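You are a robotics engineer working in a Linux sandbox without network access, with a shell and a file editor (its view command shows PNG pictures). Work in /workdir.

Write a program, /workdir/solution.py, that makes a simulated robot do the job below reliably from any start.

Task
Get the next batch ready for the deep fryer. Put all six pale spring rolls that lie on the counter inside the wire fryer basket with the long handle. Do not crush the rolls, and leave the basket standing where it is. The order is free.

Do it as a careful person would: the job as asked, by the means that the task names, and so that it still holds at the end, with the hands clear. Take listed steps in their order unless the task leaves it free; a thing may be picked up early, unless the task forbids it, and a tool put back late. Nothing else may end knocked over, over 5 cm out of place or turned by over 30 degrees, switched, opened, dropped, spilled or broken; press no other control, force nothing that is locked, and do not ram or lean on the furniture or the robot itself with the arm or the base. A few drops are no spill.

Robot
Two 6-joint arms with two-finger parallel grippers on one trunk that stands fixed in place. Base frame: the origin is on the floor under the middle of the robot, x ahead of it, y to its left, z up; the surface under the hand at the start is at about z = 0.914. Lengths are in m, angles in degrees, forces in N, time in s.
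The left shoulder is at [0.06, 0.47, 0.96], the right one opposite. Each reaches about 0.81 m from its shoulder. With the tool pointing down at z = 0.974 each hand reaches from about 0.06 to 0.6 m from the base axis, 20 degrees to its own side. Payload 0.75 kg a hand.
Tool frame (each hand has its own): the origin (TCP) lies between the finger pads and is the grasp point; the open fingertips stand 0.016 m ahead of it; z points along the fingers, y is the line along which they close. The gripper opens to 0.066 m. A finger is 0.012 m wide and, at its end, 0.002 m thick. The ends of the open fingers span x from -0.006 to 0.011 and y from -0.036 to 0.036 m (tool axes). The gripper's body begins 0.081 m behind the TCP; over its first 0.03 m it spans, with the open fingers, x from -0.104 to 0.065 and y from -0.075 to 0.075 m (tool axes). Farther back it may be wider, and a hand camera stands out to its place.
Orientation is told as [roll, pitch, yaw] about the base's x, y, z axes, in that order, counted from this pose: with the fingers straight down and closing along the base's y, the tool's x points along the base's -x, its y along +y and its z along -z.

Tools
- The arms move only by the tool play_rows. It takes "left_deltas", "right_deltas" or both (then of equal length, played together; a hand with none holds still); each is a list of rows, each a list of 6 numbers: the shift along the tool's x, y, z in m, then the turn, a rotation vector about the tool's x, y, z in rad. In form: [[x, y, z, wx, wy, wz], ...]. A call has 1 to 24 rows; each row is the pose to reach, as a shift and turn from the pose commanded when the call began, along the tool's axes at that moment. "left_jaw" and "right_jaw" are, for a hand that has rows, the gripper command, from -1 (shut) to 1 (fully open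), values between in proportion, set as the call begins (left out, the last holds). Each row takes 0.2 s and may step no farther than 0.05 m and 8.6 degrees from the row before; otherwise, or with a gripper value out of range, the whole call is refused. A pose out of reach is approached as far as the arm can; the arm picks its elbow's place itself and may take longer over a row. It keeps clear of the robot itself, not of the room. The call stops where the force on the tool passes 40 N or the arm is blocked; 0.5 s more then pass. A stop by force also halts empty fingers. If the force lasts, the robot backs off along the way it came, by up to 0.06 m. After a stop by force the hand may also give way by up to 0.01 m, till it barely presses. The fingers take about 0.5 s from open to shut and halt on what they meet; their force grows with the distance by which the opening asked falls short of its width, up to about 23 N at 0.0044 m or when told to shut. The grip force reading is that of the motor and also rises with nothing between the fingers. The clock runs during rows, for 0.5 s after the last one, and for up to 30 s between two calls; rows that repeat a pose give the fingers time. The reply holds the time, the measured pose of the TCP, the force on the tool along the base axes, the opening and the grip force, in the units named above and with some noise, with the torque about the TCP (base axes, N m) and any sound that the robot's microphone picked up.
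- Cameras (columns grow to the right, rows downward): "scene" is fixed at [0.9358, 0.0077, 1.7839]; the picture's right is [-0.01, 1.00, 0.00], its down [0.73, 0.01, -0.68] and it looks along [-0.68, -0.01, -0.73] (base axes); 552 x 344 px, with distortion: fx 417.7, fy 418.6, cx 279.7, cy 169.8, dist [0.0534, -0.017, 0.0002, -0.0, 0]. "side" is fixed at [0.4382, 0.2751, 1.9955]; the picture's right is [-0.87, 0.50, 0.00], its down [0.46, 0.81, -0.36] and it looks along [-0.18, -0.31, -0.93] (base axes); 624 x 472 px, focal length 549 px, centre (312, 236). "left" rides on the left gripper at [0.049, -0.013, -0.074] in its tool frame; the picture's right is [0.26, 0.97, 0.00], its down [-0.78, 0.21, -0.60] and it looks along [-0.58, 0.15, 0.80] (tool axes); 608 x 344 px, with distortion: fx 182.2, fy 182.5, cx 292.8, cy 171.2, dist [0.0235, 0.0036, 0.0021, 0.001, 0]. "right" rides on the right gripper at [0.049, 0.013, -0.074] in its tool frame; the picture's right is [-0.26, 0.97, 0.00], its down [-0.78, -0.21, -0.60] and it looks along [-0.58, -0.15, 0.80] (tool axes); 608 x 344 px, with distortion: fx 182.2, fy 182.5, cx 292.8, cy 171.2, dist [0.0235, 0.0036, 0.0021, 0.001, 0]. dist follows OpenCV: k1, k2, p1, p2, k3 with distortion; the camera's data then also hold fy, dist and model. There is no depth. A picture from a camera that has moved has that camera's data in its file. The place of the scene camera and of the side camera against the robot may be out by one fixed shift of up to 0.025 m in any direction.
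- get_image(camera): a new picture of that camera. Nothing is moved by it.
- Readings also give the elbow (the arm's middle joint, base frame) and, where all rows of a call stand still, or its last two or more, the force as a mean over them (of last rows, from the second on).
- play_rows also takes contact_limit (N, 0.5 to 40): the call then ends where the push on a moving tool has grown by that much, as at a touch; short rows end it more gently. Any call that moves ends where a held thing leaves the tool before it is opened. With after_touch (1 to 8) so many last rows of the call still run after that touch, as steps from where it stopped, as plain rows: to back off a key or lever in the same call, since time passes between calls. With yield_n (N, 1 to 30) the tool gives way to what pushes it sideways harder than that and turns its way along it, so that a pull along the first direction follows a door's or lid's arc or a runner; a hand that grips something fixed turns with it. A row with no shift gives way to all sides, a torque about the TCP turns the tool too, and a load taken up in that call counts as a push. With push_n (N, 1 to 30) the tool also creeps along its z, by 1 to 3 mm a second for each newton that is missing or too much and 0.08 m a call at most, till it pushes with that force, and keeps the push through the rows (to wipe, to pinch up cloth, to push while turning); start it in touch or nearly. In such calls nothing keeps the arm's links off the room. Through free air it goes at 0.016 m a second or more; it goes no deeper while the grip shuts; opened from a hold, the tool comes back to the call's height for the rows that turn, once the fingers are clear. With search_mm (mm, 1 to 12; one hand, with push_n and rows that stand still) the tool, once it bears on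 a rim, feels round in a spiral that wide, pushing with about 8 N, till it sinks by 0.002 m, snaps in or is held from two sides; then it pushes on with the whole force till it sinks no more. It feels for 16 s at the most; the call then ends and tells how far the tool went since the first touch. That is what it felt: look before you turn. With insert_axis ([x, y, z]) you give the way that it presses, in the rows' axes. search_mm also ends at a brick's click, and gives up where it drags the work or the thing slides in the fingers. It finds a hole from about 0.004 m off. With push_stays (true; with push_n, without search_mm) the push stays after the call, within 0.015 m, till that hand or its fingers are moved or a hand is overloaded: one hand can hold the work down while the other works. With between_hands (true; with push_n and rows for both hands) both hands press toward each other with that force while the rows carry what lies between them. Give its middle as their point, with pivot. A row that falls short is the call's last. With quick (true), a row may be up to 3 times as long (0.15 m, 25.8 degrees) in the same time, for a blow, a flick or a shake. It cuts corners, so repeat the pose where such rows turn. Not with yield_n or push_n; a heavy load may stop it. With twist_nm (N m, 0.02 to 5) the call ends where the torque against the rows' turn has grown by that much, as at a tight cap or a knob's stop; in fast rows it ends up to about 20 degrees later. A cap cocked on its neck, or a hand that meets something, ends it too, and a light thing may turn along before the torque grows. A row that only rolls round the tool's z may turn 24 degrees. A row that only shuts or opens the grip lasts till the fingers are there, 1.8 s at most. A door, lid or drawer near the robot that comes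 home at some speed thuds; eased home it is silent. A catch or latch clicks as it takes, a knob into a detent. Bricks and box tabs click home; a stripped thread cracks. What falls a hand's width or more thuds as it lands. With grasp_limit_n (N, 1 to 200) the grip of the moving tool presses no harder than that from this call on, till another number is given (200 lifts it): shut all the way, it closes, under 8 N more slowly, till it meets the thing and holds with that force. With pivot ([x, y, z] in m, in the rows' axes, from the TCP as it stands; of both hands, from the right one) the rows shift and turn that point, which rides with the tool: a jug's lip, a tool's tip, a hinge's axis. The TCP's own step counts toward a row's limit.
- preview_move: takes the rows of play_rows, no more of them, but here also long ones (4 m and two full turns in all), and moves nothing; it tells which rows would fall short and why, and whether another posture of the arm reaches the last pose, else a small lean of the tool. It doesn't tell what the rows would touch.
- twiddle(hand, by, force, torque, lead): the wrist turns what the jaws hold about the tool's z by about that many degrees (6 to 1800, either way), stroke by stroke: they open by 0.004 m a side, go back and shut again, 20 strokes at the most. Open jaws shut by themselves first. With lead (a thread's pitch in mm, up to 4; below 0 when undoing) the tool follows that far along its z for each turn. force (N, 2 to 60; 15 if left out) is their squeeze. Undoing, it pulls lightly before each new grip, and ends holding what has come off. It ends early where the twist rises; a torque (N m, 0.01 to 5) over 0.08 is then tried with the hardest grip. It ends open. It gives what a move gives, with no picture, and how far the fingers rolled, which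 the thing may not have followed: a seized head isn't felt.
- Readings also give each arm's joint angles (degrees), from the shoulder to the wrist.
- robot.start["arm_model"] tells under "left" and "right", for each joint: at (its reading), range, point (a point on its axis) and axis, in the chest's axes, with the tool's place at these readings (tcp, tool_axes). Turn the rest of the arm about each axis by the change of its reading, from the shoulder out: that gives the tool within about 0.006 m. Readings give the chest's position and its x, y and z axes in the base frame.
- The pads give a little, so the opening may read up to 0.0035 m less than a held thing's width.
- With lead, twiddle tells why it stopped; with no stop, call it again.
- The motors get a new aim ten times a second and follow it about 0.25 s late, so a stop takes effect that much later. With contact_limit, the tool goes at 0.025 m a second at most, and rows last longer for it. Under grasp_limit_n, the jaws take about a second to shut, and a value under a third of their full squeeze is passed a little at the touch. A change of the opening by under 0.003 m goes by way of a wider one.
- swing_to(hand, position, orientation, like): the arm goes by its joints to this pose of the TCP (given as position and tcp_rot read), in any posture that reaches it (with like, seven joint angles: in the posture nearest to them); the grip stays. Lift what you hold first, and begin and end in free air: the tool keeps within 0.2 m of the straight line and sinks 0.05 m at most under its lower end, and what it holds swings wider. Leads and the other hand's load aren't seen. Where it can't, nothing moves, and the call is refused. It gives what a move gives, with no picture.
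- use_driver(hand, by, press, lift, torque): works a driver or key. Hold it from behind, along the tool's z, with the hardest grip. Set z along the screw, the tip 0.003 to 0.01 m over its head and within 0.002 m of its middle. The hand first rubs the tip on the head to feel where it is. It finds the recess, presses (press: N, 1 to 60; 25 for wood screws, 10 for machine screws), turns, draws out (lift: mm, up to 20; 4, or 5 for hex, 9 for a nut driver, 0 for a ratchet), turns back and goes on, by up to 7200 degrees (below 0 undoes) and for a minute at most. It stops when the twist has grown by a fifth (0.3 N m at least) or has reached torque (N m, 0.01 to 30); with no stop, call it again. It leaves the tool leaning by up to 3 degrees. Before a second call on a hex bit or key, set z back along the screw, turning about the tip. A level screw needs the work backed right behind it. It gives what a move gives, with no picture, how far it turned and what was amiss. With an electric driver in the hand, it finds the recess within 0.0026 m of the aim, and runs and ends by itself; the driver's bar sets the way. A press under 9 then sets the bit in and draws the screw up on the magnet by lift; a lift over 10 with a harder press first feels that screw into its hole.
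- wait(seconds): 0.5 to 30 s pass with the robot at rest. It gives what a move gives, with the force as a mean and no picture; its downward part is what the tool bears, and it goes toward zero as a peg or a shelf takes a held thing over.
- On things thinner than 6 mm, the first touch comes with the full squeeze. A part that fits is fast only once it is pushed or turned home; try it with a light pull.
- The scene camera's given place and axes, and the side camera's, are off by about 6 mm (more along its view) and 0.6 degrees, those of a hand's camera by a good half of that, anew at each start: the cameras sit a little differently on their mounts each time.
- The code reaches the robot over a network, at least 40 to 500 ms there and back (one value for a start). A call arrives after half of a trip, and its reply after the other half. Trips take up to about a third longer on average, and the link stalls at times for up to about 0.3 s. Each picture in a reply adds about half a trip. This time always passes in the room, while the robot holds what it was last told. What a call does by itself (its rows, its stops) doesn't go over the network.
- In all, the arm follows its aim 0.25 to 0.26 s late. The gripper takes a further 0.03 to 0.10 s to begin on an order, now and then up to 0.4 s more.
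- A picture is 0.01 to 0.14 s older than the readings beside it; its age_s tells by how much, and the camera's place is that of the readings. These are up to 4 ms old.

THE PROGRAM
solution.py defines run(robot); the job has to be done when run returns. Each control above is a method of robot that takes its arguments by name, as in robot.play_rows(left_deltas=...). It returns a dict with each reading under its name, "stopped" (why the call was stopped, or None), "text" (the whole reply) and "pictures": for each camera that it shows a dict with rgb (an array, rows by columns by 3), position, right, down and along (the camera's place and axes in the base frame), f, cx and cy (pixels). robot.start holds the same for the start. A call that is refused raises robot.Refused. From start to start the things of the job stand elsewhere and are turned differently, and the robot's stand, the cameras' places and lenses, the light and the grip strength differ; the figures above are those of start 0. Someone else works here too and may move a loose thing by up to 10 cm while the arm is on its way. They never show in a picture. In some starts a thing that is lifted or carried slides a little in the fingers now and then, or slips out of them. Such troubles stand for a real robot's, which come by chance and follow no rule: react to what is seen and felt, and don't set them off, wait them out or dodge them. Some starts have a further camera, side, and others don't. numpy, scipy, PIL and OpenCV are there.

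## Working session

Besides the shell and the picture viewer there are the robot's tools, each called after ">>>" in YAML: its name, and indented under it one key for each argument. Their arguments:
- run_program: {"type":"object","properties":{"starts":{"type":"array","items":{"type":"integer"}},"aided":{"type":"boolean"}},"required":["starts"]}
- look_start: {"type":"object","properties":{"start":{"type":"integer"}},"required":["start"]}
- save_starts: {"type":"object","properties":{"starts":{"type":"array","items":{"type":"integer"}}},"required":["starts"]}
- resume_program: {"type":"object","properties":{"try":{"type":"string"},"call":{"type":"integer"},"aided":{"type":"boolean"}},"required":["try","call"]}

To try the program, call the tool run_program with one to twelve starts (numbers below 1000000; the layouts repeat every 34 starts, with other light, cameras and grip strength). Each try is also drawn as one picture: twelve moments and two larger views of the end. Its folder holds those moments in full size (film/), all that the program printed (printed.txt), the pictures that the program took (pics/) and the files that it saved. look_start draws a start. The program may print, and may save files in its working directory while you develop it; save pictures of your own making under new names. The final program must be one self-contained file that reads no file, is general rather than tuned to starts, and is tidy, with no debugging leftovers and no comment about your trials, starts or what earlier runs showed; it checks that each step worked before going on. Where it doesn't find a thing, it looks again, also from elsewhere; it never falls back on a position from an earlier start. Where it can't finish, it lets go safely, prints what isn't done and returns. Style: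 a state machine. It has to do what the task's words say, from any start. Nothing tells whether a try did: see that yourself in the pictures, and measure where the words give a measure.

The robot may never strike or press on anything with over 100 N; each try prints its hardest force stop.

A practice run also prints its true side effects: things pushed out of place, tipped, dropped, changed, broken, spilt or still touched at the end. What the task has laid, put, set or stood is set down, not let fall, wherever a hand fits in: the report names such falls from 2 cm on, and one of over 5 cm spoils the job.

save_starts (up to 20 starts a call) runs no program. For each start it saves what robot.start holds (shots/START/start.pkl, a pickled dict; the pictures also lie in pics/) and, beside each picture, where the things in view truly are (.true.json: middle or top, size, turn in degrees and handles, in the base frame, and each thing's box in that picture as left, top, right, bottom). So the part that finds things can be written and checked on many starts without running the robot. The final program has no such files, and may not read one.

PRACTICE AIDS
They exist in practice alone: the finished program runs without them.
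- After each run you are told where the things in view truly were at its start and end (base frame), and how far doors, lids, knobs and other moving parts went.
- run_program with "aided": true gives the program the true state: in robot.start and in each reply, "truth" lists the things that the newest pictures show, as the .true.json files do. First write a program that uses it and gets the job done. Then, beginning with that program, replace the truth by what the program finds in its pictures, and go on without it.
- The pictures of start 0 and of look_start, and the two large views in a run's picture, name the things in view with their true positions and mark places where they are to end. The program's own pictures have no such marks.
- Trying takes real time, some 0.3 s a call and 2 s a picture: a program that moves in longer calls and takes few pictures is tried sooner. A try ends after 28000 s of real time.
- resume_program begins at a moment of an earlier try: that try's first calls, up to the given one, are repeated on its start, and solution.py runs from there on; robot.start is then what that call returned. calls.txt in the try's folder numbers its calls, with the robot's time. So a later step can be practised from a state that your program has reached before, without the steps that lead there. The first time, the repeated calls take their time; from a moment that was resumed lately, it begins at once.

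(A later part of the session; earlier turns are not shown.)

```bash
cd /workdir; cat dev/main.py
```

```text
from arm import *
from enum import Enum, auto

ROLL_COUNT = 6
MAX_STEPS, MAX_SETBACKS, MAX_CALIBRATIONS, MAX_DETOURS = 160, 5, 5, 2
CLEAR_SCORE, FAINT_SCORE = 0.66, 0.5
EASY_COST, FAIR_COST, RELAY_COST = 0.05, 0.1, 0.05
COUNTER_PLACES = plane(np.arange(0.15, 0.85, 0.006), np.arange(-0.65, 0.65, 0.006), ROLL_Z).reshape(-1, 3)
PATCH = plane([-0.08, 0, 0.08], [-0.07, 0, 0.07], 0.0).reshape(-1, 3)


class State(Enum):
    FIND_BASKET = auto()
    CALIBRATE = auto()
    CHOOSE = auto()
    SEARCH = auto()
    APPROACH = auto()
    GRASP = auto()
    CARRY = auto()
    SET_DOWN = auto()
    LAY_ASIDE = auto()
    INSPECT = auto()
    RECOVER = auto()
    FINISH = auto()
    DONE = auto()


class Plan:
    """Which arm takes a roll with which hold, and its place in the basket or else its spot on the counter."""

    def __init__(self, cost, arm, roll, hold, place=None, spot=None):
        self.cost, self.arm, self.roll, self.hold, self.place, self.spot = cost, arm, roll, hold, place, spot
        self.way = self.goal = self.lying = None
        self.detours = 0


class Job:
    """The state machine: each state is the method of its name, and returns the next state."""

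    def __init__(self, robot):
        self.robot, self.rng = robot, np.random.default_rng(0)
        self.arms = [Arm(robot, side) for side in SHOULDER]
        self.cameras = [FixedCamera(robot, name, self.rng) for name in robot.start["pictures"] if name not in SHOULDER]
        self.counter, self.waiting, self.laid, self.setbacks, self.relayed = Counter(), [], [], [], []
        self.basket = self.guess = self.arm = self.plan = None
        self.calibrated, self.calibrations, self.set_downs, self.slips = False, 0, 0, 0

    def run(self):
        state = State.FIND_BASKET
        for step in range(MAX_STEPS + 5):
            try:
                state = getattr(self, state.name.lower())()
            except (Stopped, self.robot.Refused, ValueError) as reason:
                print(f"{state.name} was cut short: {reason}")
                if state in (State.APPROACH, State.GRASP):
                    self.setbacks.append(self.plan.roll)
                if state is State.SET_DOWN and self.arm.width > HELD_WIDTHS[0]:
                    self.arm.margin += 0.003
                state = State.RECOVER
            if state is State.DONE:
                break
            if step >= MAX_STEPS and state is not State.RECOVER:
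                state = State.FINISH
        self.report()

    def report(self):
        if len(self.laid) >= ROLL_COUNT and not self.clear_rolls():
            print(f"Done: {ROLL_COUNT} rolls are in the basket.")
            return
        print(f"Not done: {len(self.laid)} of {ROLL_COUNT} rolls are known to be in the basket.")
        if not self.calibrated:
            print("The basket could not be located.")
        for roll in self.clear_rolls():
            print(f"A roll seems to lie at {roll.centre.round(3)}.")

    # Seeing

    def note(self, view):
        """Bring the list of waiting rolls up to date with a view; returns the rolls that it shows."""
        signs = view.signs(view.basket_outline(self.basket))
        ray = view.position - COUNTER_PLACES
        places = COUNTER_PLACES[(np.linalg.norm(ray[:, :2], axis=1) < 1.8 * ray[:, 2]) & (ray @ view.axes[2] < 0)]
        found = [roll for roll in find_rolls(view, signs, places, ROLL_Z, self.rng) if roll.score > FAINT_SCORE]
        self.waiting = [old for old in self.waiting
                        if roll_fit(view, signs, np.array([[*old.centre[:2], old.heading]]), ROLL_Z)[0][0] > -0.6]
        for roll in found:
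            self.remember(roll)
        return found

    def remember(self, roll):
        """Put a roll on the waiting list, in place of earlier sightings of it."""
        same = [old for old in self.waiting if old.distance(roll.centre) < 0.022]
        roll.score = max(other.score for other in same + [roll])
        self.waiting = [old for old in self.waiting if old not in same] + [roll]

    def note_close(self, arm, view):
        """As note, for a hand camera, which also shows what else lies about."""
        self.counter.add(view, np.maximum(view.basket_outline(self.basket), arm.fingers()))
        return self.note(view)

    def look_at(self, arm, points, aside=0.1):
        """Bring a hand camera over these points and take a picture."""
        self.use(arm)
        choices = arm.viewpoints(points, aside, self.rng)[:15]
        arm.travel(choices[np.abs(choices - arm.joints).max(1).argmin()], self.basket)
        return arm.look()

    def basket_moved(self, views=None):
        """What the fixed cameras tell of the basket: True if it has moved, False if not, None if they can't tell."""
        for camera in sorted(self.cameras, key=lambda camera: -camera.share):
            moved = camera.watch(views[camera] if views else camera.look())
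            if moved:
                self.guess = camera.basket
            if moved is not None:
                return moved
        return None

    def move_basket(self, new):
        """Note a new place of the basket, with the rolls in it."""
        old, self.basket, self.guess = self.basket, new, new
        self.laid = [Roll(new.world(old.local(roll.centre)), roll.heading + new.heading - old.heading) for roll in self.laid]

    def sight_roll(self, within):
        """Look for the chosen roll with the hand camera, at most so far from where it was; None if it is not there."""
        view, old = self.arm.look(), self.plan.roll
        near = [roll for roll in self.note_close(self.arm, view) if old.distance(roll.centre) < within]
        signs = view.signs(np.maximum(view.basket_outline(self.basket), self.arm.fingers()))
        for guess in sorted(near, key=lambda roll: old.distance(roll.centre)) + [old]:
            roll = trace_roll(view, signs, guess, self.rng)
            if stands_out(view, signs, roll):
                self.plan.roll = Roll(roll.centre, old.heading + (roll.heading - old.heading + 90) % 180 - 90)
                self.remember(self.plan.roll)
                return self.plan.roll
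        return None

    # Deciding

    def use(self, arm):
        """Make this the working arm; the other waits at its home."""
        if self.arm not in (None, arm):
            self.arm.travel(self.arm.home, self.basket)
        self.arm = arm

    def arms_by_distance(self, point):
        return sorted(self.arms, key=lambda arm: np.linalg.norm(point - SHOULDER[arm.side]))

    def failures(self, roll):
        return sum(other.distance(roll.centre) < 0.015 for other in self.setbacks)

    def clear_rolls(self):
        return [roll for roll in self.waiting if roll.score > CLEAR_SCORE]

    def candidates(self):
        """The rolls that are worth a try; first those of the arm that has the farther way into the basket."""
        def urgency(roll):
            reach = np.linalg.norm(self.basket.origin - SHOULDER[self.arms_by_distance(roll.centre)[0].side])
            return self.failures(roll), -reach, -self.basket.gap(roll.spine()).min()

        rolls = [roll for roll in self.clear_rolls() if self.failures(roll) < MAX_SETBACKS]
        return sorted(rolls, key=urgency) if self.set_downs < ROLL_COUNT else []

    def grasp_planner(self, arm, roll):
        others = [other for other in self.waiting if other.distance(roll.centre) > 0.015]
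        return GraspPlanner(arm.model, roll, self.basket, self.counter.crowding(others))

    def plan_for(self, roll):
        """The best plan for a roll: straight into the basket, or by way of the counter and the arm that is nearer to it."""
        plans = []
        for arm in self.arms_by_distance(roll.centre):
            planner = SetDownPlanner(arm.model, arm.margin, self.basket, self.laid)
            place, cost = planner.with_grasp(self.grasp_planner(arm, roll), self.rng)
            plans.append(Plan(cost, arm, roll, place[6:], place=place))
            if cost < EASY_COST:
                return plans[-1]
        taker, giver = self.arms_by_distance(self.basket.origin)
        if giver is plans[0].arm and all(other.distance(roll.centre) > 0.03 for other in self.relayed):
            spots = self.counter.free_spots(self.waiting, self.basket)
            cost, hold, spot = relay_spot(self.grasp_planner(giver, roll), taker.model, spots, self.rng)
            plans.append(Plan(cost + RELAY_COST, giver, roll, hold, spot=spot))
        return min(plans, key=lambda plan: plan.cost)

    # States

    def find_basket(self):
        """Search the fixed cameras' pictures for the basket, and then the hand cameras'."""
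        self.calibrated, self.calibrations = False, self.calibrations + 1
        if self.calibrations > MAX_CALIBRATIONS:
            return State.FINISH
        self.use(None)
        sightings = [search_basket(camera.look(), self.rng) for camera in self.cameras]
        good = [sighting for sighting in sightings if sighting.share > BASKET_SHARE]
        for arm, share in [(arm, share) for arm in self.arms for share in (0.0, 0.5)]:
            if not good:
                view = self.look_at(arm, 1.5 * PATCH + [0.45, share * SHOULDER[arm.side][1], COUNTER_Z])
                good = [sighting for sighting in [search_basket(view, self.rng)] if sighting.share > BASKET_SHARE]
        if not good:
            return State.FIND_BASKET
        best = max(good, key=lambda sighting: sighting.found).basket
        good = [sighting for sighting in good if np.linalg.norm(sighting.origin - best.origin) < 0.08]
        self.move_basket(Basket(*np.mean([sighting.origin[:2] for sighting in good], 0), best.heading))
        for camera, sighting in zip(self.cameras, sightings):
            if sighting in good:
                camera.register(sighting, self.basket)
        return State.CALIBRATE

    def calibrate(self):
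        """Look at the basket from several poses of each arm: that tells its place and the arms' errors."""
        sightings, basket = [], self.basket
        for arm in self.arms_by_distance(basket.origin):
            self.use(arm)
            choices = arm.viewpoints(basket.world(WIRE_ENDS[WIRE_KIND < 3].mean(1)), 0.16, self.rng)
            visited, taken = [arm.home], 0
            while taken < 5 and len(visited) < 10:
                novelty = np.linalg.norm((choices[:, None] - visited) / [12, 20, 30, 35, 30, 90], axis=2).min(1)
                visited.append(choices[novelty.argmax()])
                arm.travel(visited[-1], basket)
                view = arm.look()
                arm.brightest = np.maximum(arm.brightest, view.shade)
                turns, shifts, tries = [(3, 0.02, 12), (3, 0.015, 6), (1.5, 0.008, 4)][min(taken, 2)]
                sighting = Sighting(view, basket, arm.pose()[0], turns, shifts, self.rng, tries)
                if sighting.share > 0.48:
                    sightings.append((arm, sighting))
                    basket, misfits = fit_arms(self.arms, sightings, self.basket)
                    if max(misfits) > 2.5 and taken >= 2:
                        del sightings[int(np.argmax(misfits))]
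                        basket, misfits = fit_arms(self.arms, sightings, self.basket)
                taken = sum(owner is arm for owner, _ in sightings)
            if taken < 4:
                return State.FIND_BASKET
        self.use(None)
        views = {camera: camera.look() for camera in self.cameras}
        if self.basket_moved(views):
            return State.FIND_BASKET
        self.move_basket(basket)
        self.calibrated = True
        for camera, view in views.items():
            camera.register(Sighting(view, basket, basket.origin, 0.6, 0.015, self.rng, 5), basket)
        for arm, sighting in sightings:
            sighting.view.position, sighting.view.axes = arm.camera(sighting.view.joints, arm.model)
            self.note_close(arm, sighting.view)
        return State.CHOOSE

    def choose(self):
        """Pick the next roll and plan its way."""
        views = {camera: camera.look() for camera in self.cameras}
        if self.basket_moved(views):
            return State.INSPECT
        for view in views.values():
            self.note(view)
        plans = []
        for roll in self.candidates():
            if all(plan.cost > FAIR_COST for plan in plans):
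                plans.append(self.plan_for(roll))
        if not plans:
            return State.SEARCH
        self.plan = min(plans, key=lambda plan: plan.cost)
        if self.plan.cost > UNSAFE:
            self.setbacks += [plan.roll for plan in plans] * 2
            return State.CHOOSE
        self.use(self.plan.arm)
        return State.APPROACH

    def search(self):
        """No roll is in sight: look again with the arms out of the way, and if one is missing, from close by."""
        self.use(None)
        if self.set_downs < ROLL_COUNT:
            for camera in self.cameras:
                self.note(camera.look())
        faint = [roll.centre for roll in sorted(self.waiting, key=lambda roll: -roll.score)[:3]]
        around = [(-0.17, 0), (0, 0.17), (0.2, 0.12), (0, 0.36), (0, -0.17), (0.2, -0.12), (0, -0.36)]
        for middle in faint + [self.basket.world(np.array([u, v, 0])) for u, v in around]:
            if not self.candidates() and self.set_downs < ROLL_COUNT:
                arm = self.arms_by_distance(middle)[0]
                self.note_close(arm, self.look_at(arm, middle + PATCH, 0.05))
        return State.CHOOSE if self.candidates() else State.FINISH

    def aim(self, ends):
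        """Choose the way to take the planned roll as it now lies; returns the tool's pose, or None if no way is safe."""
        planner = self.grasp_planner(self.arm, self.plan.roll)
        ways, costs, _ = planner.best([self.plan.hold], ends)
        self.plan.way = ways[0]
        return planner.pose(ways[0]) if costs[0] < UNSAFE else None

    def approach(self):
        """Bring the open hand over the roll, until its camera shows the roll lined up with the fingers."""
        arm, plan = self.arm, self.plan
        for attempt in range(4):
            pose = self.aim([plan.way[0]] if attempt else (0, 1))
            if not pose:
                break
            (position, frame), (here, axes) = pose, arm.pose()
            stand_off = position - STAND_OFF * frame[:, 2]
            if attempt and np.linalg.norm(stand_off - here) < 0.025 and np.trace(axes.T @ frame) > 2.95:
                return State.INSPECT if self.basket_moved() else State.GRASP
            arm.travel(arm.model.joints(stand_off, frame)[0], self.basket)
            if not self.sight_roll(0.045):
                break
        self.setbacks.append(plan.roll)
        return State.CHOOSE

    def grasp(self):
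        """Go down round the roll, close gently on it, and lift it."""
        arm, plan = self.arm, self.plan
        position, frame = self.grasp_planner(arm, plan.roll).pose(plan.way)
        for tolerance in (0.005, 0.006, 0.008):
            if abs(min(arm.width, 0.062) - plan.way[2]) > 0.003:
                arm.jaw(plan.way[2])
            arm.straight(position - 0.055 * frame[:, 2], frame)
            arm.straight(position - 0.03 * frame[:, 2], frame)
            aimed, seen = plan.roll, self.sight_roll(0.025)
            if seen and aimed.distance(seen.spine()[2:-2]).max() < tolerance and abs(
                    (seen.centre - aimed.centre) @ aimed.along) < 0.01:
                self.pinch(position, frame)
                break
            pose = seen and self.aim([plan.way[0]])
            if not pose:
                break
            position, frame = pose
        arm.straight(position - 0.06 * frame[:, 2], frame)
        if arm.held:
            return State.LAY_ASIDE if plan.spot else State.CARRY
        arm.jaw(FULL_OPENING)
        self.setbacks.append(plan.roll)
        return State.CHOOSE

    def pinch(self, position, frame):
        """The last of the way down, and the grip; the fingers open again unless they stop at a roll's width."""
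        arm, roll, way = self.arm, self.plan.roll, self.plan.way
        arm.straight(position - 0.012 * frame[:, 2], frame, 0.012)
        arm.straight(position - 0.003 * UP, frame, 0.008, learn=False)
        arm.close()
        if HELD_WIDTHS[0] < arm.width < HELD_WIDTHS[1]:
            here, axes = arm.pose()
            arm.held = Held(arm, (roll.centre - here) @ axes, (1 - 2 * way[0]) * roll.along @ axes)
            self.waiting = [other for other in self.waiting if other.distance(roll.centre) > 0.015]
        else:
            arm.jaw(way[2])

    def check_hold(self):
        """See that the roll is still in the fingers; returns how far it has slid."""
        if self.arm.width < HELD_WIDTHS[0]:
            raise Stopped("the roll has slipped out")
        return self.arm.held.follow(self.rng)

    def carry(self):
        """Bring the roll over its place, until it has stayed still in the fingers and the basket on the counter."""
        arm, plan = self.arm, self.plan
        for _ in range(4):
            planner = SetDownPlanner(arm.model, arm.margin, self.basket, self.laid, arm.held.middle())
            plan.place, cost = planner.with_hold([arm.held.at[2], 0], plan.place, self.rng)
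            if cost > UNSAFE:
                self.setbacks.append(plan.roll)
                return State.LAY_ASIDE
            position, frame, centre, _ = (values[0] for values in planner.pose(plan.place[None]))
            plan.lying = Roll(centre, plan.place[2] + self.basket.heading)
            plan.goal = arm.model.joints(position, frame)[0]
            arm.travel(plan.goal + arm.headroom(plan.goal[None], self.basket)[0] * RAISE, self.basket)
            if self.check_hold() < 0.006:
                break
        moved = self.basket_moved()
        if plan.detours < (MAX_DETOURS if moved else moved is None):
            plan.detours += 1
            return State.INSPECT
        return State.SET_DOWN

    def set_down(self):
        """Lower the roll to its place, open the fingers a little, and leave the basket the way they came."""
        arm, goal, hover = self.arm, self.plan.goal, self.arm.joints
        for rise in (6.5, 3.8, 1.6):
            arm.follow([goal + min(rise, (goal - hover)[1]) * RAISE], 0.02)
        arm.follow([goal], 0.008, learn=False)
        arm.jaw(RELEASE_OPENING)
        arm.held = None
        self.laid.append(self.plan.lying)
        self.set_downs += 1
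        arm.follow([arm.joints + 3 * RAISE], 0.015, learn=False)
        arm.follow([hover], 0.03)
        arm.jaw(FULL_OPENING)
        return State.INSPECT

    def lay_aside(self):
        """Lay the held roll on the counter: at the spot planned for it, or else where it lay."""
        arm, spot = self.arm, self.plan.spot or self.plan.roll
        planner = self.grasp_planner(arm, spot)
        for _ in range(3):
            way = planner.best([arm.held.hold()])[0][0]
            position, frame = planner.pose(way)
            position = position + UP * (0.002 + over(ROLL_Z - (position + frame @ arm.held.middle())[2], 0))
            arm.travel(arm.model.joints(position - STAND_OFF * frame[:, 2], frame)[0], self.basket)
            if self.check_hold() < 0.006:
                break
        for back in (0.055, 0.03, 0.012):
            arm.straight(position - back * frame[:, 2], frame)
        arm.straight(position, frame, 0.008, learn=False)
        arm.jaw(way[2])
        arm.held = None
        self.remember(spot)
        self.relayed.append(spot)
        arm.straight(position - STAND_OFF * frame[:, 2], frame)
        arm.jaw(FULL_OPENING)
        return State.CHOOSE if self.calibrated else State.FIND_BASKET

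    def inspect(self):
        """Look into the basket from above: measure where it stands and how the rolls lie in it."""
        for attempt in range(3):
            arm = self.arm if self.arm and (self.arm.held or not attempt) else self.arms_by_distance(self.guess.origin)[0]
            view = self.look_at(arm, np.vstack([self.guess.corners(0, 0.01), self.guess.world(PATCH)]), 0.03)
            seen = Sighting(view, self.guess, self.guess.origin, [0.4, 0.4, 2], [0.008, 0.008, 0.002], self.rng)
            if seen.share > 0.55:
                if self.guess is not self.basket or seen.basket.distance(self.basket) > 0.013:
                    self.move_basket(seen.basket)
                self.guess = self.basket
                if arm.held:
                    return State.CARRY if self.plan.place is not None else State.LAY_ASIDE
                most = min(self.set_downs + self.slips, ROLL_COUNT - len(self.clear_rolls()))
                self.laid = survey(view, arm.fingers(), self.basket, self.laid, most, self.rng)
                self.note_close(arm, view)
                return State.CHOOSE
            other = search_basket(view, self.rng)
            if other.share > BASKET_SHARE and other.found > seen.found:
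                self.guess = other.basket
        self.calibrated = False
        return State.LAY_ASIDE if self.arm.held else State.FIND_BASKET

    def recover(self):
        """After a move was cut short: rise clear of everything and see what the hand holds."""
        arm = self.arm
        if arm:
            arm.follow([arm.joints + (arm.headroom(arm.joints[None], self.basket)[0] + 1) * RAISE], 0.02)
            if arm.held and arm.width > HELD_WIDTHS[0]:
                self.check_hold()
                return State.INSPECT
            self.slips += bool(arm.held)
            arm.held = None
            arm.jaw(FULL_OPENING)
        return State.INSPECT if self.calibrated else State.FIND_BASKET

    def finish(self):
        """Lay down a roll that is still held, and take the arm home."""
        if self.arm and self.arm.held:
            self.lay_aside()
        self.use(None)
        return State.DONE


def run(robot):
    Job(robot).run()
```

```bash
cd /workdir; cat dev/plan.py
```

```text
from vision import *

UPPER_ARM, FOREARM, HAND = 0.3059, 0.300, 0.1997
SHOULDER = {"left": np.array([0.06, 0.47, 0.96]), "right": np.array([0.06, -0.47, 0.96])}
MAX_REACH = 0.592
PINCH, TIP_END = np.array([0.002, 0.0, 0.008]), np.array([0.002, 0.0, 0.016])
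TIP_HEIGHT = 0.003
FULL_OPENING, RELEASE_OPENING = 0.066, 0.042
STAND_OFF = 0.075
REST_H = FLOOR_H + ROLL_HEIGHT / 2
UNSAFE = 0.3


def joints_of(side, position, frame):
    """Joint angles (degrees) for tool poses, and how far the wrist is from the shoulder."""
    wrist = position - HAND * frame[..., 2] - SHOULDER[side]
    reach = np.linalg.norm(wrist, axis=-1)
    swing = np.arctan2(wrist[..., 1], wrist[..., 0])
    lean = np.arccos(wrist[..., 2] / reach)
    upper = lean - np.arccos(np.clip((UPPER_ARM**2 + reach**2 - FOREARM**2) / (2 * UPPER_ARM * reach), -1, 1))
    fore = lean + np.arccos(np.clip((FOREARM**2 + reach**2 - UPPER_ARM**2) / (2 * FOREARM * reach), -1, 1))
    rest = np.swapaxes(Rotation.from_euler("ZY", np.stack([swing, fore], -1)).as_matrix(), -1, -2) @ frame
    angles = [swing, upper, fore - upper, np.arctan2(rest[..., 1, 2], rest[..., 0, 2]),
              np.arccos(np.clip(rest[..., 2, 2], -1, 1)), np.arctan2(rest[..., 2, 1], -rest[..., 2, 0])]
    return np.degrees(np.stack(angles, -1)), reach


def pose_of(side, joints):
    """Tool position and axes for joint angles."""
    q = np.radians(joints)
    upper = Rotation.from_euler("ZY", q[..., :2]).as_matrix()
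    fore = Rotation.from_euler("ZY", np.stack([q[..., 0], q[..., 1] + q[..., 2]], -1)).as_matrix()
    frame = fore @ Rotation.from_euler("ZYZ", q[..., 3:]).as_matrix()
    return SHOULDER[side] + UPPER_ARM * upper[..., 2] + FOREARM * fore[..., 2] + HAND * frame[..., 2], frame


class Kinematics:
    """Turns an arm's joint readings into the pose that its tool truly has, and back."""

    # Joint zeros (degrees), shift at the rest pose (m), shift (m) and turn (rad) of the hand camera.
    SPREAD = np.array([0.9] * 3 + [2.5] * 3 + [0.003] * 3 + [0.003] * 3 + [0.006] * 3)

    def __init__(self, side, rest, errors=np.zeros(15)):
        self.side, self.rest, self.errors = side, rest, errors
        self.shift = errors[6:9] + pose_of(side, rest)[0] - pose_of(side, rest + errors[:6])[0]

    def pose(self, joints):
        position, frame = pose_of(self.side, joints + self.errors[:6])
        return position + self.shift, frame

    def joints(self, position, frame):
        joints, reach = joints_of(self.side, position - self.shift, frame)
        return joints - self.errors[:6], reach

    def strain(self, position, frame):
        """Zero for poses that the arm takes with ease, and growing beyond them."""
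        q, reach = self.joints(position, frame)
        angles = (over(np.abs(q[..., 3]), 75) + over(q[..., 4], 118) + over(-q[..., 4], -22)
                  + over(np.abs(q[..., 5]), 155) + over(q[..., 1], 76))
        return over(reach, MAX_REACH) + over(-reach, -0.25) + 0.001 * angles


def hand_points(side, opening):
    """Points that outline the gripper, in the tool frame; the first four are the fingertips' corners."""
    fingers = [[0.002 + k * half_x, sign * (opening / 2 + thick), z]
               for z, half_x, thick in ((0.016, 0.006, 0.003), (0.002, 0.011, 0.009), (-0.012, 0.016, 0.015),
                                        (-0.026, 0.021, 0.021), (-0.04, 0.026, 0.027), (-0.055, 0.03, 0.028))
               for sign in (-1, 1) for k in (-1, 1)]
    rail = [[x, y, z] for x in (-0.028, 0.028) for y in np.linspace(-0.075, 0.075, 9) for z in (-0.072, -0.095)]
    rail += [[0, y, z] for y in (-0.075, 0.075) for z in (-0.072, -0.095)]
    lens = [0.053, -0.013 if side == "left" else 0.013, -0.08] + 0.012 * np.vstack([np.eye(3), -np.eye(3)])
    block = [[x, y, z] for x, z in ((-0.1, -0.093), (-0.08, -0.102), (-0.06, -0.11), (-0.109, -0.114))
             for y in (-0.023, 0.023)]
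    wrist = [[x, y, z] for x in (-0.03, 0.028) for y in (-0.028, 0.028) for z in (-0.112, -0.13, -0.15, -0.175, -0.2)]
    return np.vstack([fingers, rail, lens, block, wrist])


def carry(points, position, frame):
    """Tool-frame points in the base frame, for one or many poses."""
    return points @ np.swapaxes(frame, -1, -2) + position[..., None, :]


def grip_frame(heading, slope, twist, pitch):
    """Tool axes, and the roll's direction, for a roll that points along heading and dips by slope.

    The tool is turned about the roll by twist and leans along it by pitch (all in degrees).
    """
    heading, slope, twist, pitch = np.broadcast_arrays(heading, slope, twist, pitch)
    roll = Rotation.from_euler("ZYX", np.stack([heading, slope, twist], -1), degrees=True).as_matrix()
    lean = Rotation.from_rotvec(pitch[..., None] * [0, -1, 0], degrees=True).as_matrix()
    return roll @ lean * [-1, 1, -1], roll[..., 0]


class Pile:
    """What lies in the basket, as maps of its top and of the height at which a further roll would bear on it."""

    STEP = 0.003

    def __init__(self, basket, rolls):
        self.basket = basket
        self.cells = basket.world(plane(np.arange(-50, 51) * self.STEP, np.arange(-50, 51) * self.STEP, 0))
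        self.surface = np.full(self.cells.shape[:2], COUNTER_Z + FLOOR_H)
        self.bearing = np.full(self.cells.shape[:2], COUNTER_Z + REST_H)
        self.rolls = [self.add(roll) for roll in rolls]

    def add(self, roll):
        """Let a roll come to rest on those before it; returns it at that height."""
        heights = np.min([self.read(self.bearing, roll.spine() + aside * np.cross(UP, roll.along))
                          for aside in (-0.005, 0, 0.005)], 0)
        roll = Roll([*roll.centre[:2], (heights[:5].max() + heights[4:].max()) / 2], roll.heading)
        share = over(1 - (roll.distance(self.cells) / ROLL_WIDTH) ** 2, 0)
        self.bearing = np.maximum(self.bearing, (share > 0) * (roll.centre[2] + ROLL_HEIGHT * np.sqrt(share)))
        self.surface = np.maximum(self.surface, roll.top(self.cells))
        return roll

    def read(self, chart, points):
        index = np.clip(np.round(self.basket.local(points)[..., :2] / self.STEP).astype(int) + 50, 0, 100)
        return chart[index[..., 0], index[..., 1]]

    def rest_height(self, centre, along):
        """The lowest height that a roll let go here may settle at."""
        level = along * [1, 1, 0] / np.linalg.norm(along[..., :2], axis=-1, keepdims=True)
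        aside = np.cross(UP, level)[..., None, :] * np.linspace(-0.024, 0.024, 7)[:, None]
        spine = (centre[..., None, :] + aside)[..., None, :] + level[..., None, None, :] * SPINE[:, None]
        heights = self.read(self.bearing, spine)
        walled = (np.abs(self.basket.local(spine[..., 4, :])[..., :2]) > HALF - 0.014).any(-1)
        walled[..., 3] = False
        return ((heights[..., :4].max(-1) + heights[..., 5:].max(-1)) / 2 + walled).min(-1)


def survey(view, hidden, basket, rolls, most, rng):
    """The rolls in the basket, moved to where a view from above shows them.

    Pastry that none of them accounts for is a further roll, up to the most there can be, or else one that has rolled there.
    """
    def unexplained(others):
        return signs * (1 - np.max([hidden] + [view.outline(roll.body([1.02, 1.1, 1.1])) for roll in others], 0))

    def without(k):
        return unexplained(rolls[:k] + rolls[k + 1:])

    signs = view.signs(1 - view.outline(basket.corners(REST_H, 0.004)) * view.outline(basket.corners(RIM_H, 0.004)))
    places = basket.world(plane(np.arange(-0.096, 0.1, 0.006), np.arange(-0.072, 0.075, 0.006), REST_H)).reshape(-1, 3)
    for _ in range(2):
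        rolls = Pile(basket, rolls).rolls
        rest = unexplained(rolls)
        for stray in find_rolls(view, rest, places, COUNTER_Z + REST_H, rng)[:1]:
            worth = (view.outline(stray.body()) * rest).sum()
            gains = [(view.outline(roll.body()) * without(k)).sum() for k, roll in enumerate(rolls)]
            if len(rolls) < most and min(gains, default=0) >= 0:
                rolls.append(stray)
            elif min(gains, default=worth) < worth / 2:
                rolls[int(np.argmin(gains))] = stray
        for k in reversed(range(len(rolls))):
            rolls[k] = trace_roll(view, without(k), rolls[k], rng)
    return rolls


def minimise(cost, low, high, rng, seeds=None):
    """Search a box for the lowest cost: many random trials, of which the best are improved."""
    low, high = np.array(low, float), np.array(high, float)
    trials = rng.uniform(low, high, (5000, len(low)))
    if seeds is not None:
        trials[:len(seeds)] = np.clip(seeds, low, high)
    costs = cost(trials)
    for rounds, keep in ((np.geomspace(0.1, 0.025, 12), 32), (np.geomspace(0.04, 0.003, 30), 6)):
        order = np.argsort(costs)[:keep]
        trials, costs = trials[order], costs[order]
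        for size in rounds:
            steps = rng.normal(size=(keep, 640 // keep, len(low))) * rng.uniform(0.2, 1.3, (keep, 640 // keep, 1))
            near = np.clip(trials[:, None] + steps * size * (high - low), low, high)
            near[:, 0] = trials
            values = cost(near.reshape(-1, len(low))).reshape(keep, -1)
            trials, costs = near[np.arange(keep), values.argmin(1)], values.min(1)
    return trials[costs.argmin()], costs.min()


class GraspPlanner:
    """Ways to take one roll from the counter: [end, twist, opening, shift aside, pitch, offset along the roll]."""

    PITCHES, OFFSETS = np.arange(-35, 51, 5.0), np.linspace(-0.027, 0.027, 7)
    STANCES = [(0.062, 0), (0.05, 0.004), (0.05, -0.004), (0.04, 0), (0.04, 0.005), (0.04, -0.005)]

    def __init__(self, model, roll, basket, crowding):
        self.model, self.roll, self.basket, self.crowding = model, roll, basket, crowding

    def pose(self, x):
        end, twist, opening, shift, pitch, offset = np.moveaxis(x, -1, 0)
        frame, along = grip_frame(self.roll.heading + 180 * end, 0, twist, pitch)
        position = self.roll.centre - offset[..., None] * along - frame @ PINCH + frame[..., 1] * shift[..., None]
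        lowest = position[..., 2] + frame[..., 2, :] @ TIP_END - 0.007 * np.abs(frame[..., 2, 0])
        lowest -= (opening / 2 + 0.002) * np.abs(frame[..., 2, 1])
        wanted = COUNTER_Z + TIP_HEIGHT * ramp(np.abs(twist), 28, 8)
        return position + frame[..., 2] * ((wanted - lowest) / frame[..., 2, 2])[..., None], frame

    def judge(self, x):
        """Cost of each way, and its clearance from the basket; the fingertips alone may brush the mesh."""
        position, frame = self.pose(x)
        twist, opening, shift, pitch, offset = x[:, 1:].T
        shut, spread = hand_points(self.model.side, 0), hand_points(self.model.side, 1)
        points = carry(shut + (spread - shut) * opening[:, None, None], position, frame)
        back, brush = -frame[..., 2], 0.008 * ramp(shut[:, 2], -0.026, 0.016)
        gap = np.min([(self.basket.gap(points + back[:, None] * d) + brush).min(1) for d in (0, 0.035, STAND_OFF)], 0)
        strain = self.model.strain(position, frame) + self.model.strain(position + back * STAND_OFF, frame)
        depth = TIP_END[2] - ((self.roll.centre - position) * frame[..., 2]).sum(1) + offset * np.sin(np.radians(pitch))
        cost = 20 * strain + 0.5 * over(-gap, -0.014) + 6 * over(-gap, -0.007)
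        cost += 3 * over(COUNTER_Z + 0.02 - points[:, 24:, 2].min(1), 0) + 5 * over(-depth, -0.007)
        cost += 1.5 * self.crowding(points[:, :4]).max(1) + 0.4 * self.crowding(points[:, 4:8]).max(1)
        cost += 0.004 * (twist / 20) ** 2 + 0.002 * (pitch / 40) ** 2 + 0.003 * (offset / 0.028) ** 2
        cost += 0.15 * (FULL_OPENING - opening) + 2 * over(np.abs(shift) + 0.02 - opening / 2, 0)
        return cost + UNSAFE * ((gap < 0.003) | (strain > 0.006)), gap

    def best(self, holds, ends=(0, 1)):
        """For each hold [pitch, offset]: the best way, its cost and its clearance."""
        ways = np.array([[[end, twist, *stance, *hold] for hold in holds]
                         for end in ends for twist in range(-32, 33, 4) for stance in self.STANCES])
        parts = np.array_split(ways.reshape(-1, 6), ways.size // 12000 + 1)
        cost, gap = np.hstack([self.judge(part) for part in parts]).reshape(2, -1, len(holds))
        best, column = cost.argmin(0), np.arange(len(holds))
        return ways[best, column], cost[best, column], gap[best, column]

    def cost_of_holds(self):
        """The cost of the best way for any hold, as a function."""
        table = self.best([(pitch, offset) for pitch in self.PITCHES for offset in self.OFFSETS])[1]
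        return RegularGridInterpolator((self.PITCHES, self.OFFSETS), table.reshape(len(self.PITCHES), -1))


def relay_spot(grasps, taker, spots, rng):
    """Where to lay a roll on the counter for the other arm to take it on: the cost, the hold and the roll there."""
    holds = [(pitch, 0) for pitch in range(-15, 46, 15)]
    reach = np.max([np.linalg.norm(spots[:, :2] - shoulder[:2], axis=1) for shoulder in SHOULDER.values()], 0)
    picks, options = grasps.best(holds)[1], [(np.inf, None, None)]
    for x, y, heading in spots[np.argsort(reach + rng.uniform(0, 0.06, len(spots)))[:18]]:
        spot = Roll([x, y, ROLL_Z], heading)
        puts, takes = (GraspPlanner(model, spot, grasps.basket, grasps.crowding).best(holds)[1]
                       for model in (grasps.model, taker))
        options.append(((picks + puts).min() + takes.min(), holds[(picks + puts).argmin()], spot))
    return min(options, key=lambda option: option[0])


class SetDownPlanner:
    """Ways to lay a held roll in the basket: [u, v, heading, slope, twist, lift, pitch, offset]."""

    LOW, HIGH = [-0.095, -0.07, -200, -55, -50, 0.003], [0.095, 0.07, 200, 40, 50, 0.04]

    def __init__(self, model, margin, basket, contents, pinch=PINCH):
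        self.model, self.margin, self.basket, self.pinch = model, margin, basket, pinch
        self.pile, self.points = Pile(basket, contents), hand_points(model.side, RELEASE_OPENING)

    def pose(self, x):
        u, v, heading, slope, twist, lift, pitch, offset = x.T
        frame, along = grip_frame(heading + self.basket.heading, slope, twist, pitch)
        centre = self.basket.world(np.stack([u, v, 0 * u], -1))
        spine = centre[:, None] + along[:, None] * SPINE[:, None] * 1.15
        centre[:, 2] += (self.pile.read(self.pile.bearing, spine) - spine[..., 2]).max(1) + lift
        return centre - offset[:, None] * along - frame @ self.pinch, frame, centre, along

    def judge(self, x):
        """Cost of each way, its clearance from the basket, how far the roll's middle sinks, the arm's strain."""
        position, frame, centre, along = self.pose(x)
        points = carry(self.points, position, frame)
        gap = np.min([self.basket.gap(self.raised(points, position, rise)).min(1) for rise in (0, 0.03, 0.06)], 0)
        gap -= self.margin
        strain = self.model.strain(position, frame)
        lying = along @ self.basket.axes
        ends = (np.abs(x[:, :2]) + np.abs(lying[:, :2]) * 0.045 + 0.016 - HALF).max(1)
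        rest = self.pile.rest_height(centre, along)
        fall = centre[:, 2] - rest
        pinched = over(self.pile.read(self.pile.surface, points[:, :8]) + 0.003 - points[:, :8, 2], 0).max(1)
        cost = 20 * strain + 0.8 * over(-gap, -0.018) + 4 * over(-gap, -0.012) + 15 * over(-gap, -0.009)
        cost += 0.6 * over(ends, -0.016) + 5 * over(ends, -0.009) + 3 * pinched
        cost += 0.8 * over(fall, 0.005) + 1.5 * over(fall, 0.013) + 0.4 * x[:, 5] + 0.003 * (x[:, 3] / 20) ** 2
        cost += 0.35 * (rest - COUNTER_Z - REST_H) + 1.5 * over(rest, COUNTER_Z + REST_H + 0.026)
        cost += 0.1 * (0.095 - x[:, 0]) + 0.012 * np.abs(lying[:, 0])
        return cost + UNSAFE * ((gap < 0.006) | (fall > 0.045) | (strain > 0.004)), gap, fall, strain

    def raised(self, points, position, rise):
        """The points after the arm has risen at the shoulder."""
        out = position - SHOULDER[self.model.side]
        axis = np.cross(out, UP)
        swing = Rotation.from_rotvec(axis * rise / np.square(axis).sum(-1, keepdims=True)).as_matrix()
        return (points - SHOULDER[self.model.side]) @ np.swapaxes(swing, -1, -2) + SHOULDER[self.model.side]

    def with_grasp(self, grasps, rng):
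        """The best way, with the hold that suits both it and the grasp, and their cost."""
        hold_cost = grasps.cost_of_holds()
        return minimise(lambda x: self.judge(x)[0] + hold_cost(x[:, 6:]), self.LOW + [grasps.PITCHES[0], grasps.OFFSETS[0]],
                        self.HIGH + [grasps.PITCHES[-1], grasps.OFFSETS[-1]], rng)

    def with_hold(self, hold, before, rng):
        """The best way for a given hold, and its cost; one like the way chosen before is preferred."""
        def cost(x):
            return self.judge(x)[0] + 0.004 * np.tanh(np.abs((x - before)[:, :3] / [0.03, 0.03, 40]).sum(1))

        return minimise(cost, self.LOW + hold, self.HIGH + hold, rng, before[None])
```

```bash
cd /workdir; cat dev/arm.py; cat dev/build.py
```

```text
from plan import *
from scipy.optimize import least_squares

TIP_CORNERS = np.array([[0.008, -0.0342, 0.016], [0.008, 0.0342, 0.016]])
RAISE = np.array([0, -1.0, 0, 0, 0, 0])
GRIP_FORCE, HELD_WIDTHS = 6.0, (0.016, 0.034)


class Stopped(Exception):
    """A move ended before its last row."""


class Arm:
    """One arm with its camera. It moves along joint paths and makes up for the lag of its soft joints."""

    # How much more the joints read than they are told (degrees), after growing and after shrinking.
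    LAG = np.array([[-0.1, 0.0, -0.3, -0.15, 0.0, -0.2], [0.2, 1.6, 0.6, 0.15, 0.35, 0.2]])

    def __init__(self, robot, side):
        self.robot, self.side = robot, side
        self.read(robot.start)
        self.home, self.lag, self.aim = self.joints, self.LAG.copy(), None
        self.model = Kinematics(side, self.home)
        self.first_view = View(robot.start["pictures"][side])
        position, frame = pose_of(side, self.joints)
        self.lens_at, self.lens_axes = (self.first_view.position - position) @ frame, self.first_view.axes @ frame
        self.brightest, self.held, self.margin = self.first_view.shade, None, 0.0

    def read(self, reply):
        self.reply, self.width = reply, reply[self.side + "_width"]
        frame = turn("xyz", reply[self.side + "_tcp_rot"]) * [-1, 1, -1]
        self.joints = joints_of(self.side, np.array(reply[self.side + "_position"]), frame)[0]

    def settle(self):
        """Command the pose that the arm is in, so that later rows have a known pose to start from."""
        side, reply = self.side, self.reply
        self.aim = self.joints
        self.read(self.robot.swing_to(hand=side, position=reply[side + "_position"],
                                      orientation=reply[side + "_tcp_rot"], like=reply[side + "_joint angles"]))

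    def play(self, aims, **options):
        """Command these joint angles one after the other."""
        for first in range(0, len(aims), 24):
            here, axes = pose_of(self.side, self.aim)
            position, frame = pose_of(self.side, aims[first:first + 24])
            rows = np.hstack([(position - here) @ axes, Rotation.from_matrix(axes.T @ frame).as_rotvec()])
            self.read(self.robot.play_rows(**{self.side + "_deltas": rows.tolist()}, **options))
            if self.reply["stopped"]:
                self.aim = None
                raise Stopped(self.reply["stopped"])
            self.aim = aims[first:first + 24][-1]

    def follow(self, path, step=0.04, learn=True):
        """Move so that the joints read these angles in turn, with rows of at most this step."""
        if self.aim is None:
            self.settle()
        path, start = np.vstack([self.joints, path]), self.joints
        aims, lag = [self.aim], self.joints - self.aim
        for a, b in zip(path, path[1:]):
            lag = np.where(b - a > 0.06, self.lag[0], np.where(b - a < -0.06, self.lag[1], lag))
            aims += [*np.linspace(aims[-1], a - lag, 4), *np.linspace(a - lag, b - lag, 30)]
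        aims = np.array(aims)
        position, frame = pose_of(self.side, aims)
        turned = Rotation.from_matrix(frame[:-1].swapaxes(1, 2) @ frame[1:]).magnitude()
        steps = np.max([np.linalg.norm(np.diff(position, axis=0), axis=1), 0.31 * turned,
                        0.005 * np.abs(np.diff(aims, axis=0)).max(1)], 0)
        marks = np.r_[0, np.cumsum(steps + 1e-9)]
        wanted = np.linspace(0, marks[-1], int(marks[-1] / step) + 2)[1:]
        self.play(np.column_stack([np.interp([*wanted, marks[-1]], marks, column) for column in aims.T]))
        if learn:
            lag, moved = self.joints - self.aim, self.joints - (path[-2] if len(path) > 2 else start)
            self.lag[0] = np.where(moved > 0.3, lag, np.minimum(self.lag[0], lag))
            self.lag[1] = np.where(moved < -0.3, lag, np.maximum(self.lag[1], lag))
            self.lag = np.clip(self.lag, self.LAG - 1, self.LAG + 1)

    def jaw(self, opening, rows=2, **options):
        if self.aim is None:
            self.settle()
        self.play(np.tile(self.aim, (rows, 1)), **{self.side + "_jaw": 2 * opening / FULL_OPENING - 1}, **options)

    def close(self):
        """Close the fingers gently. While they drag on the counter, the shoulder is eased upward."""
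        self.jaw(0, 5, grasp_limit_n=GRIP_FORCE)
        start = self.pose()[0]
        step = np.degrees(0.003 / np.linalg.norm((start - SHOULDER[self.side])[:2])) * RAISE
        for _ in range(8):
            if self.width > HELD_WIDTHS[1] and self.pose()[0][2] < start[2] + 0.005:
                self.play(np.tile(self.aim + step, (3, 1)))

    def pose(self):
        return self.model.pose(self.joints)

    def straight(self, position, frame, step=0.02, learn=True):
        """Move the tool along a straight line to a pose that is turned little from its present one."""
        here = self.pose()[0]
        line = np.linspace(here, position, int(np.linalg.norm(position - here) / 0.025) + 2)
        path = self.model.joints(line, np.tile(frame, (len(line), 1, 1)))[0]
        self.follow((path + np.linspace(self.joints - path[0], np.zeros(6), len(line)))[1:], step, learn)

    def outline(self):
        """Points on the hand and on what it holds, in the tool frame."""
        return np.vstack([hand_points(self.side, self.width), *([self.held.outline()] if self.held else [])])

    def headroom(self, joints, basket):
        """By how many degrees the shoulder must rise from these joint angles for the hand to be clear of everything."""
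        rises = np.arange(0, 45, 1.0)
        points = carry(self.outline(), *self.model.pose((joints[:, None] + rises[:, None] * RAISE).reshape(-1, 6)))
        height = points[..., 2] - COUNTER_Z
        if basket:
            gap = basket.gap(points)
            blocked = (height < np.where(gap < 0.11, RIM_H + 0.025, 0.06)) | (gap < 0.03)
        else:
            blocked = height < GRIP_H + 0.04
        return (blocked.any(1).reshape(len(joints), -1) * (rises + 1)).max(1)

    def travel(self, goal, basket):
        """Go to these joint angles over everything that stands on the counter."""
        line = np.linspace(self.joints, goal, 25)
        index = np.arange(len(line))
        rise = (self.headroom(line, basket) - 1.5 * np.abs(index - index[:, None])).max(1)
        self.follow(np.vstack([line + rise[:, None] * RAISE, goal]))

    def camera(self, joints, model):
        """Place and axes that the hand camera truly has at these joint readings."""
        position, frame = model.pose(joints)
        mount = self.lens_axes @ Rotation.from_rotvec(model.errors[12:]).as_matrix()
        return position + frame @ (self.lens_at + model.errors[9:12]), mount @ frame.swapaxes(-1, -2)

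    def lens_pixels(self, points, model):
        """Where points of the tool frame show in the hand camera."""
        mount = self.lens_axes @ Rotation.from_rotvec(model.errors[12:]).as_matrix()
        return self.first_view.pixels((points - self.lens_at - model.errors[9:12]) @ mount.T)

    def look(self):
        view = View(self.robot.get_image(camera=self.side)["pictures"][self.side])
        frame = view.axes.T @ self.lens_axes
        view.joints = joints_of(self.side, view.position - frame @ self.lens_at, frame)[0]
        view.position, view.axes = self.camera(view.joints, self.model)
        return view

    def fingers(self):
        """A mask of the fingers in the hand camera."""
        mask = np.zeros_like(self.brightest)
        outer = hand_points(self.side, self.width)[:24]
        for sign in (-1, 1):
            finger = outer[outer[:, 1] * sign > 0]
            finger = np.vstack([finger, finger * [1, 0, 1] + [0, sign * self.width / 2, 0]])
            cv2.fillConvexPoly(mask, cv2.convexHull(self.lens_pixels(finger, self.model).astype(np.int32)), 1)
        mask[280:] = 1
        return cv2.dilate(mask, np.ones((11, 11)))

    def tip_corners(self):
        """Pixels of the open fingertips' corners: the fingers alone stay dark in all pictures."""
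        nominal = Kinematics(self.side, self.home)
        dark = cv2.morphologyEx((self.brightest < -0.7).astype(np.uint8), cv2.MORPH_OPEN, np.ones((3, 3)))
        pixels, corners = np.argwhere(dark)[:, ::-1], []
        for near, beyond in zip(*(self.lens_pixels(TIP_CORNERS * k, nominal) for k in (1, [1.1, 0.99, 1.02]))):
            around = np.vstack([pixels[np.linalg.norm(pixels - near, axis=1) < 26], near + 30 * (near - beyond)])
            height = around @ (beyond - near) / np.linalg.norm(beyond - near)
            corners.append(around[height > height.max() - 1.5].mean(0))
        return np.array(corners)

    def viewpoints(self, targets, aside, rng):
        """Joint angles, clear of everything, from which the hand camera sees these points from at most so far aside."""
        middle = targets.mean(0)
        bearing = np.degrees(np.arctan2(*(middle - SHOULDER[self.side])[1::-1]))
        joints = rng.uniform([bearing - 22, -10, 28, -45, 35, -115], [bearing + 22, 55, 105, 45, 115, 115], (12000, 6))
        position, frame = self.model.pose(joints)
        lowest = carry(self.outline(), position, frame)[..., 2].min(1)
        joints = joints[(lowest > COUNTER_Z + GRIP_H + 0.045) & (lowest < COUNTER_Z + 0.28) & (frame[:, 2, 2] < -0.65)]
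        position, axes = self.camera(joints, self.model)
        pixels = self.first_view.pixels((targets - position[:, None]) @ axes.swapaxes(1, 2))
        merit = sample(1 - self.fingers(), pixels).mean(1)
        merit -= 3 * over(np.linalg.norm(position - middle, axis=1), 0.3)
        merit -= 2 * over(np.linalg.norm((position - middle)[:, :2], axis=1), aside)
        return joints[np.argsort(-merit)[:60]]


class Held:
    """A roll in the fingers, at [x, z, pitch] in the tool frame; the pattern on its wrapper shows if it slides."""

    SKIN = plane(np.arange(-0.048, 0.049, 0.002), np.linspace(-0.009, 0.009, 7), 0.0)
    SKIN[..., 2] = ROLL_HEIGHT / 2 * np.sqrt(1 - (2 * SKIN[..., 1] / ROLL_WIDTH) ** 2)
    PLAY = np.array([0.035, 0.014, 60])

    def __init__(self, arm, middle, along):
        self.arm, self.at = arm, np.array([middle[0], middle[2], np.degrees(np.arctan2(along[2], -along[0]))])
        self.first, self.first_shown = self.pattern(self.picture(), self.at[None])

    def points(self, at, local):
        """Points given along, across and above the roll's middle, in the tool frame."""
        x, z, pitch = at.T.reshape((3, -1) + (1,) * (local.ndim - 1))
        cos, sin = np.cos(np.radians(pitch)), np.sin(np.radians(pitch))
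        along, across, above = np.moveaxis(local, -1, 0)
        return np.stack([x - along * cos - above * sin, across + 0 * x, z + along * sin - above * cos], -1)

    def picture(self):
        view = self.arm.look()
        return np.dstack([blur(view.light, 1.5), 2 * blur(view.yellow, 1.5), 1 - self.arm.fingers()])

    def pattern(self, picture, at):
        """How the wrapper's colour changes along the roll, and where that is in sight."""
        values = sample(picture, self.arm.lens_pixels(self.points(at, self.SKIN), self.arm.model))
        change = np.clip(values[:, 4:] - values[:, :-4], -0.25, 0.25)[..., :2]
        return change, np.minimum(values[:, 4:], values[:, :-4])[..., 2:] > 0.99

    def likeness(self, picture, at):
        change, shown = self.pattern(picture, at)
        a, b = change * (shown & self.first_shown), self.first * (shown & self.first_shown)
        total = (1, 2, 3)
        return (a * b).sum(total) / np.sqrt((a * a).sum(total) * (b * b).sum(total) + 4)

    def follow(self, rng):
        """Look at the roll and note where it is now; returns how far its ends have slid."""
        def slid(x):
            turned = np.radians(x[:, 2:])
            arm_x, arm_z = self.at[:2] - PINCH[::2]
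            middle = np.cos(turned) * [arm_x, arm_z] + np.sin(turned) * [arm_z, -arm_x] + PINCH[::2] + x[:, :2]
            return np.column_stack([middle, self.at[2] + x[:, 2]])

        picture, before = self.picture(), self.outline()
        still = self.likeness(picture, self.at[None])[0]
        x, cost = minimise(lambda x: 0.25 * np.abs(x / self.PLAY).sum(1) - self.likeness(picture, slid(x)),
                           -self.PLAY, self.PLAY, rng, np.zeros((1, 3)))
        self.match = still, -cost
        if -cost > max(0.35, still + 0.15):
            self.at = slid(x[None])[0]
        return np.linalg.norm(self.outline() - before, axis=1).max()

    def hold(self):
        """The tool's pitch against the roll, and how far along the roll its middle is from the pinch."""
        pitch = np.radians(self.at[2])
        return self.at[2], (self.at[:2] - PINCH[::2]) @ [-np.cos(pitch), np.sin(pitch)]

    def middle(self):
        return np.array([self.at[0], 0, self.at[1]])

    def outline(self):
        return self.points(self.at, np.linspace([-0.05, 0, -0.012], [0.05, 0, -0.012], 5))[0]


def fit_arms(arms, sightings, guess):
    """Fit the arms' errors and the basket's place to the sightings; returns the basket and each sighting's misfit."""
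    corners = [arm.tip_corners() for arm in arms]

    def unpack(x):
        models = [Kinematics(arm.side, arm.home, errors * Kinematics.SPREAD)
                  for arm, errors in zip(arms, x[3:].reshape(len(arms), -1))]
        return models, Basket(*guess.origin[:2] + 0.03 * x[:2], guess.heading + 4 * x[2])

    def misfits(models, basket):
        return [sighting.misfit(basket, *arm.camera(sighting.view.joints, models[arms.index(arm)]))
                for arm, sighting in sightings]

    def residuals(x):
        models, basket = unpack(x)
        tips = [(arm.lens_pixels(TIP_CORNERS, model) - seen).ravel() * 2 for arm, model, seen in zip(arms, models, corners)]
        pixels = np.concatenate(misfits(models, basket) + tips) / 1.5
        return np.r_[pixels / (1 + pixels**2 / 4) ** 0.25, x]

    models, basket = unpack(least_squares(residuals, np.zeros(3 + 15 * len(arms)), max_nfev=25).x)
    for arm, model in zip(arms, models):
        arm.model = model
    return basket, [np.abs(misfit).mean() for misfit in misfits(models, basket)]
import sys,re
parts=[open('/workdir/dev/%s.py'%n).read() for n in ('vision','plan','arm','main')]
imports=set(); body=[]
for p in parts:
    lines=p.split('\n'); keep=[]
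    for l in lines:
        if re.match(r'(from|import) ',l):
            if not l.endswith('*'): imports.add(l)
        else: keep.append(l)
    body.append('\n'.join(keep).strip('\n'))
std=sorted(l for l in imports if 'enum' in l); rest=sorted((l for l in imports if l not in std),key=lambda l:(l.startswith('from'),l))
import os
doc=open('/workdir/dev/doc.txt').read() if os.path.exists('/workdir/dev/doc.txt') else ''
s=doc+'\n'.join(std)+'\n\n'+'\n'.join(rest)+'\n\n'+'\n\n\n'.join(body)+'\n'
if 'debug' in sys.argv: s+='\nVERBOSE=%s\n'%('v' in sys.argv)+open('/workdir/dev/debug.py').read()
for a in sys.argv[1:]:
    if a.endswith('.py'): s+='\n'+open(a).read()
open('/workdir/solution.py','w').write(s); compile(s,'solution.py','exec'); print(len(s.split('\n')),'lines')
```

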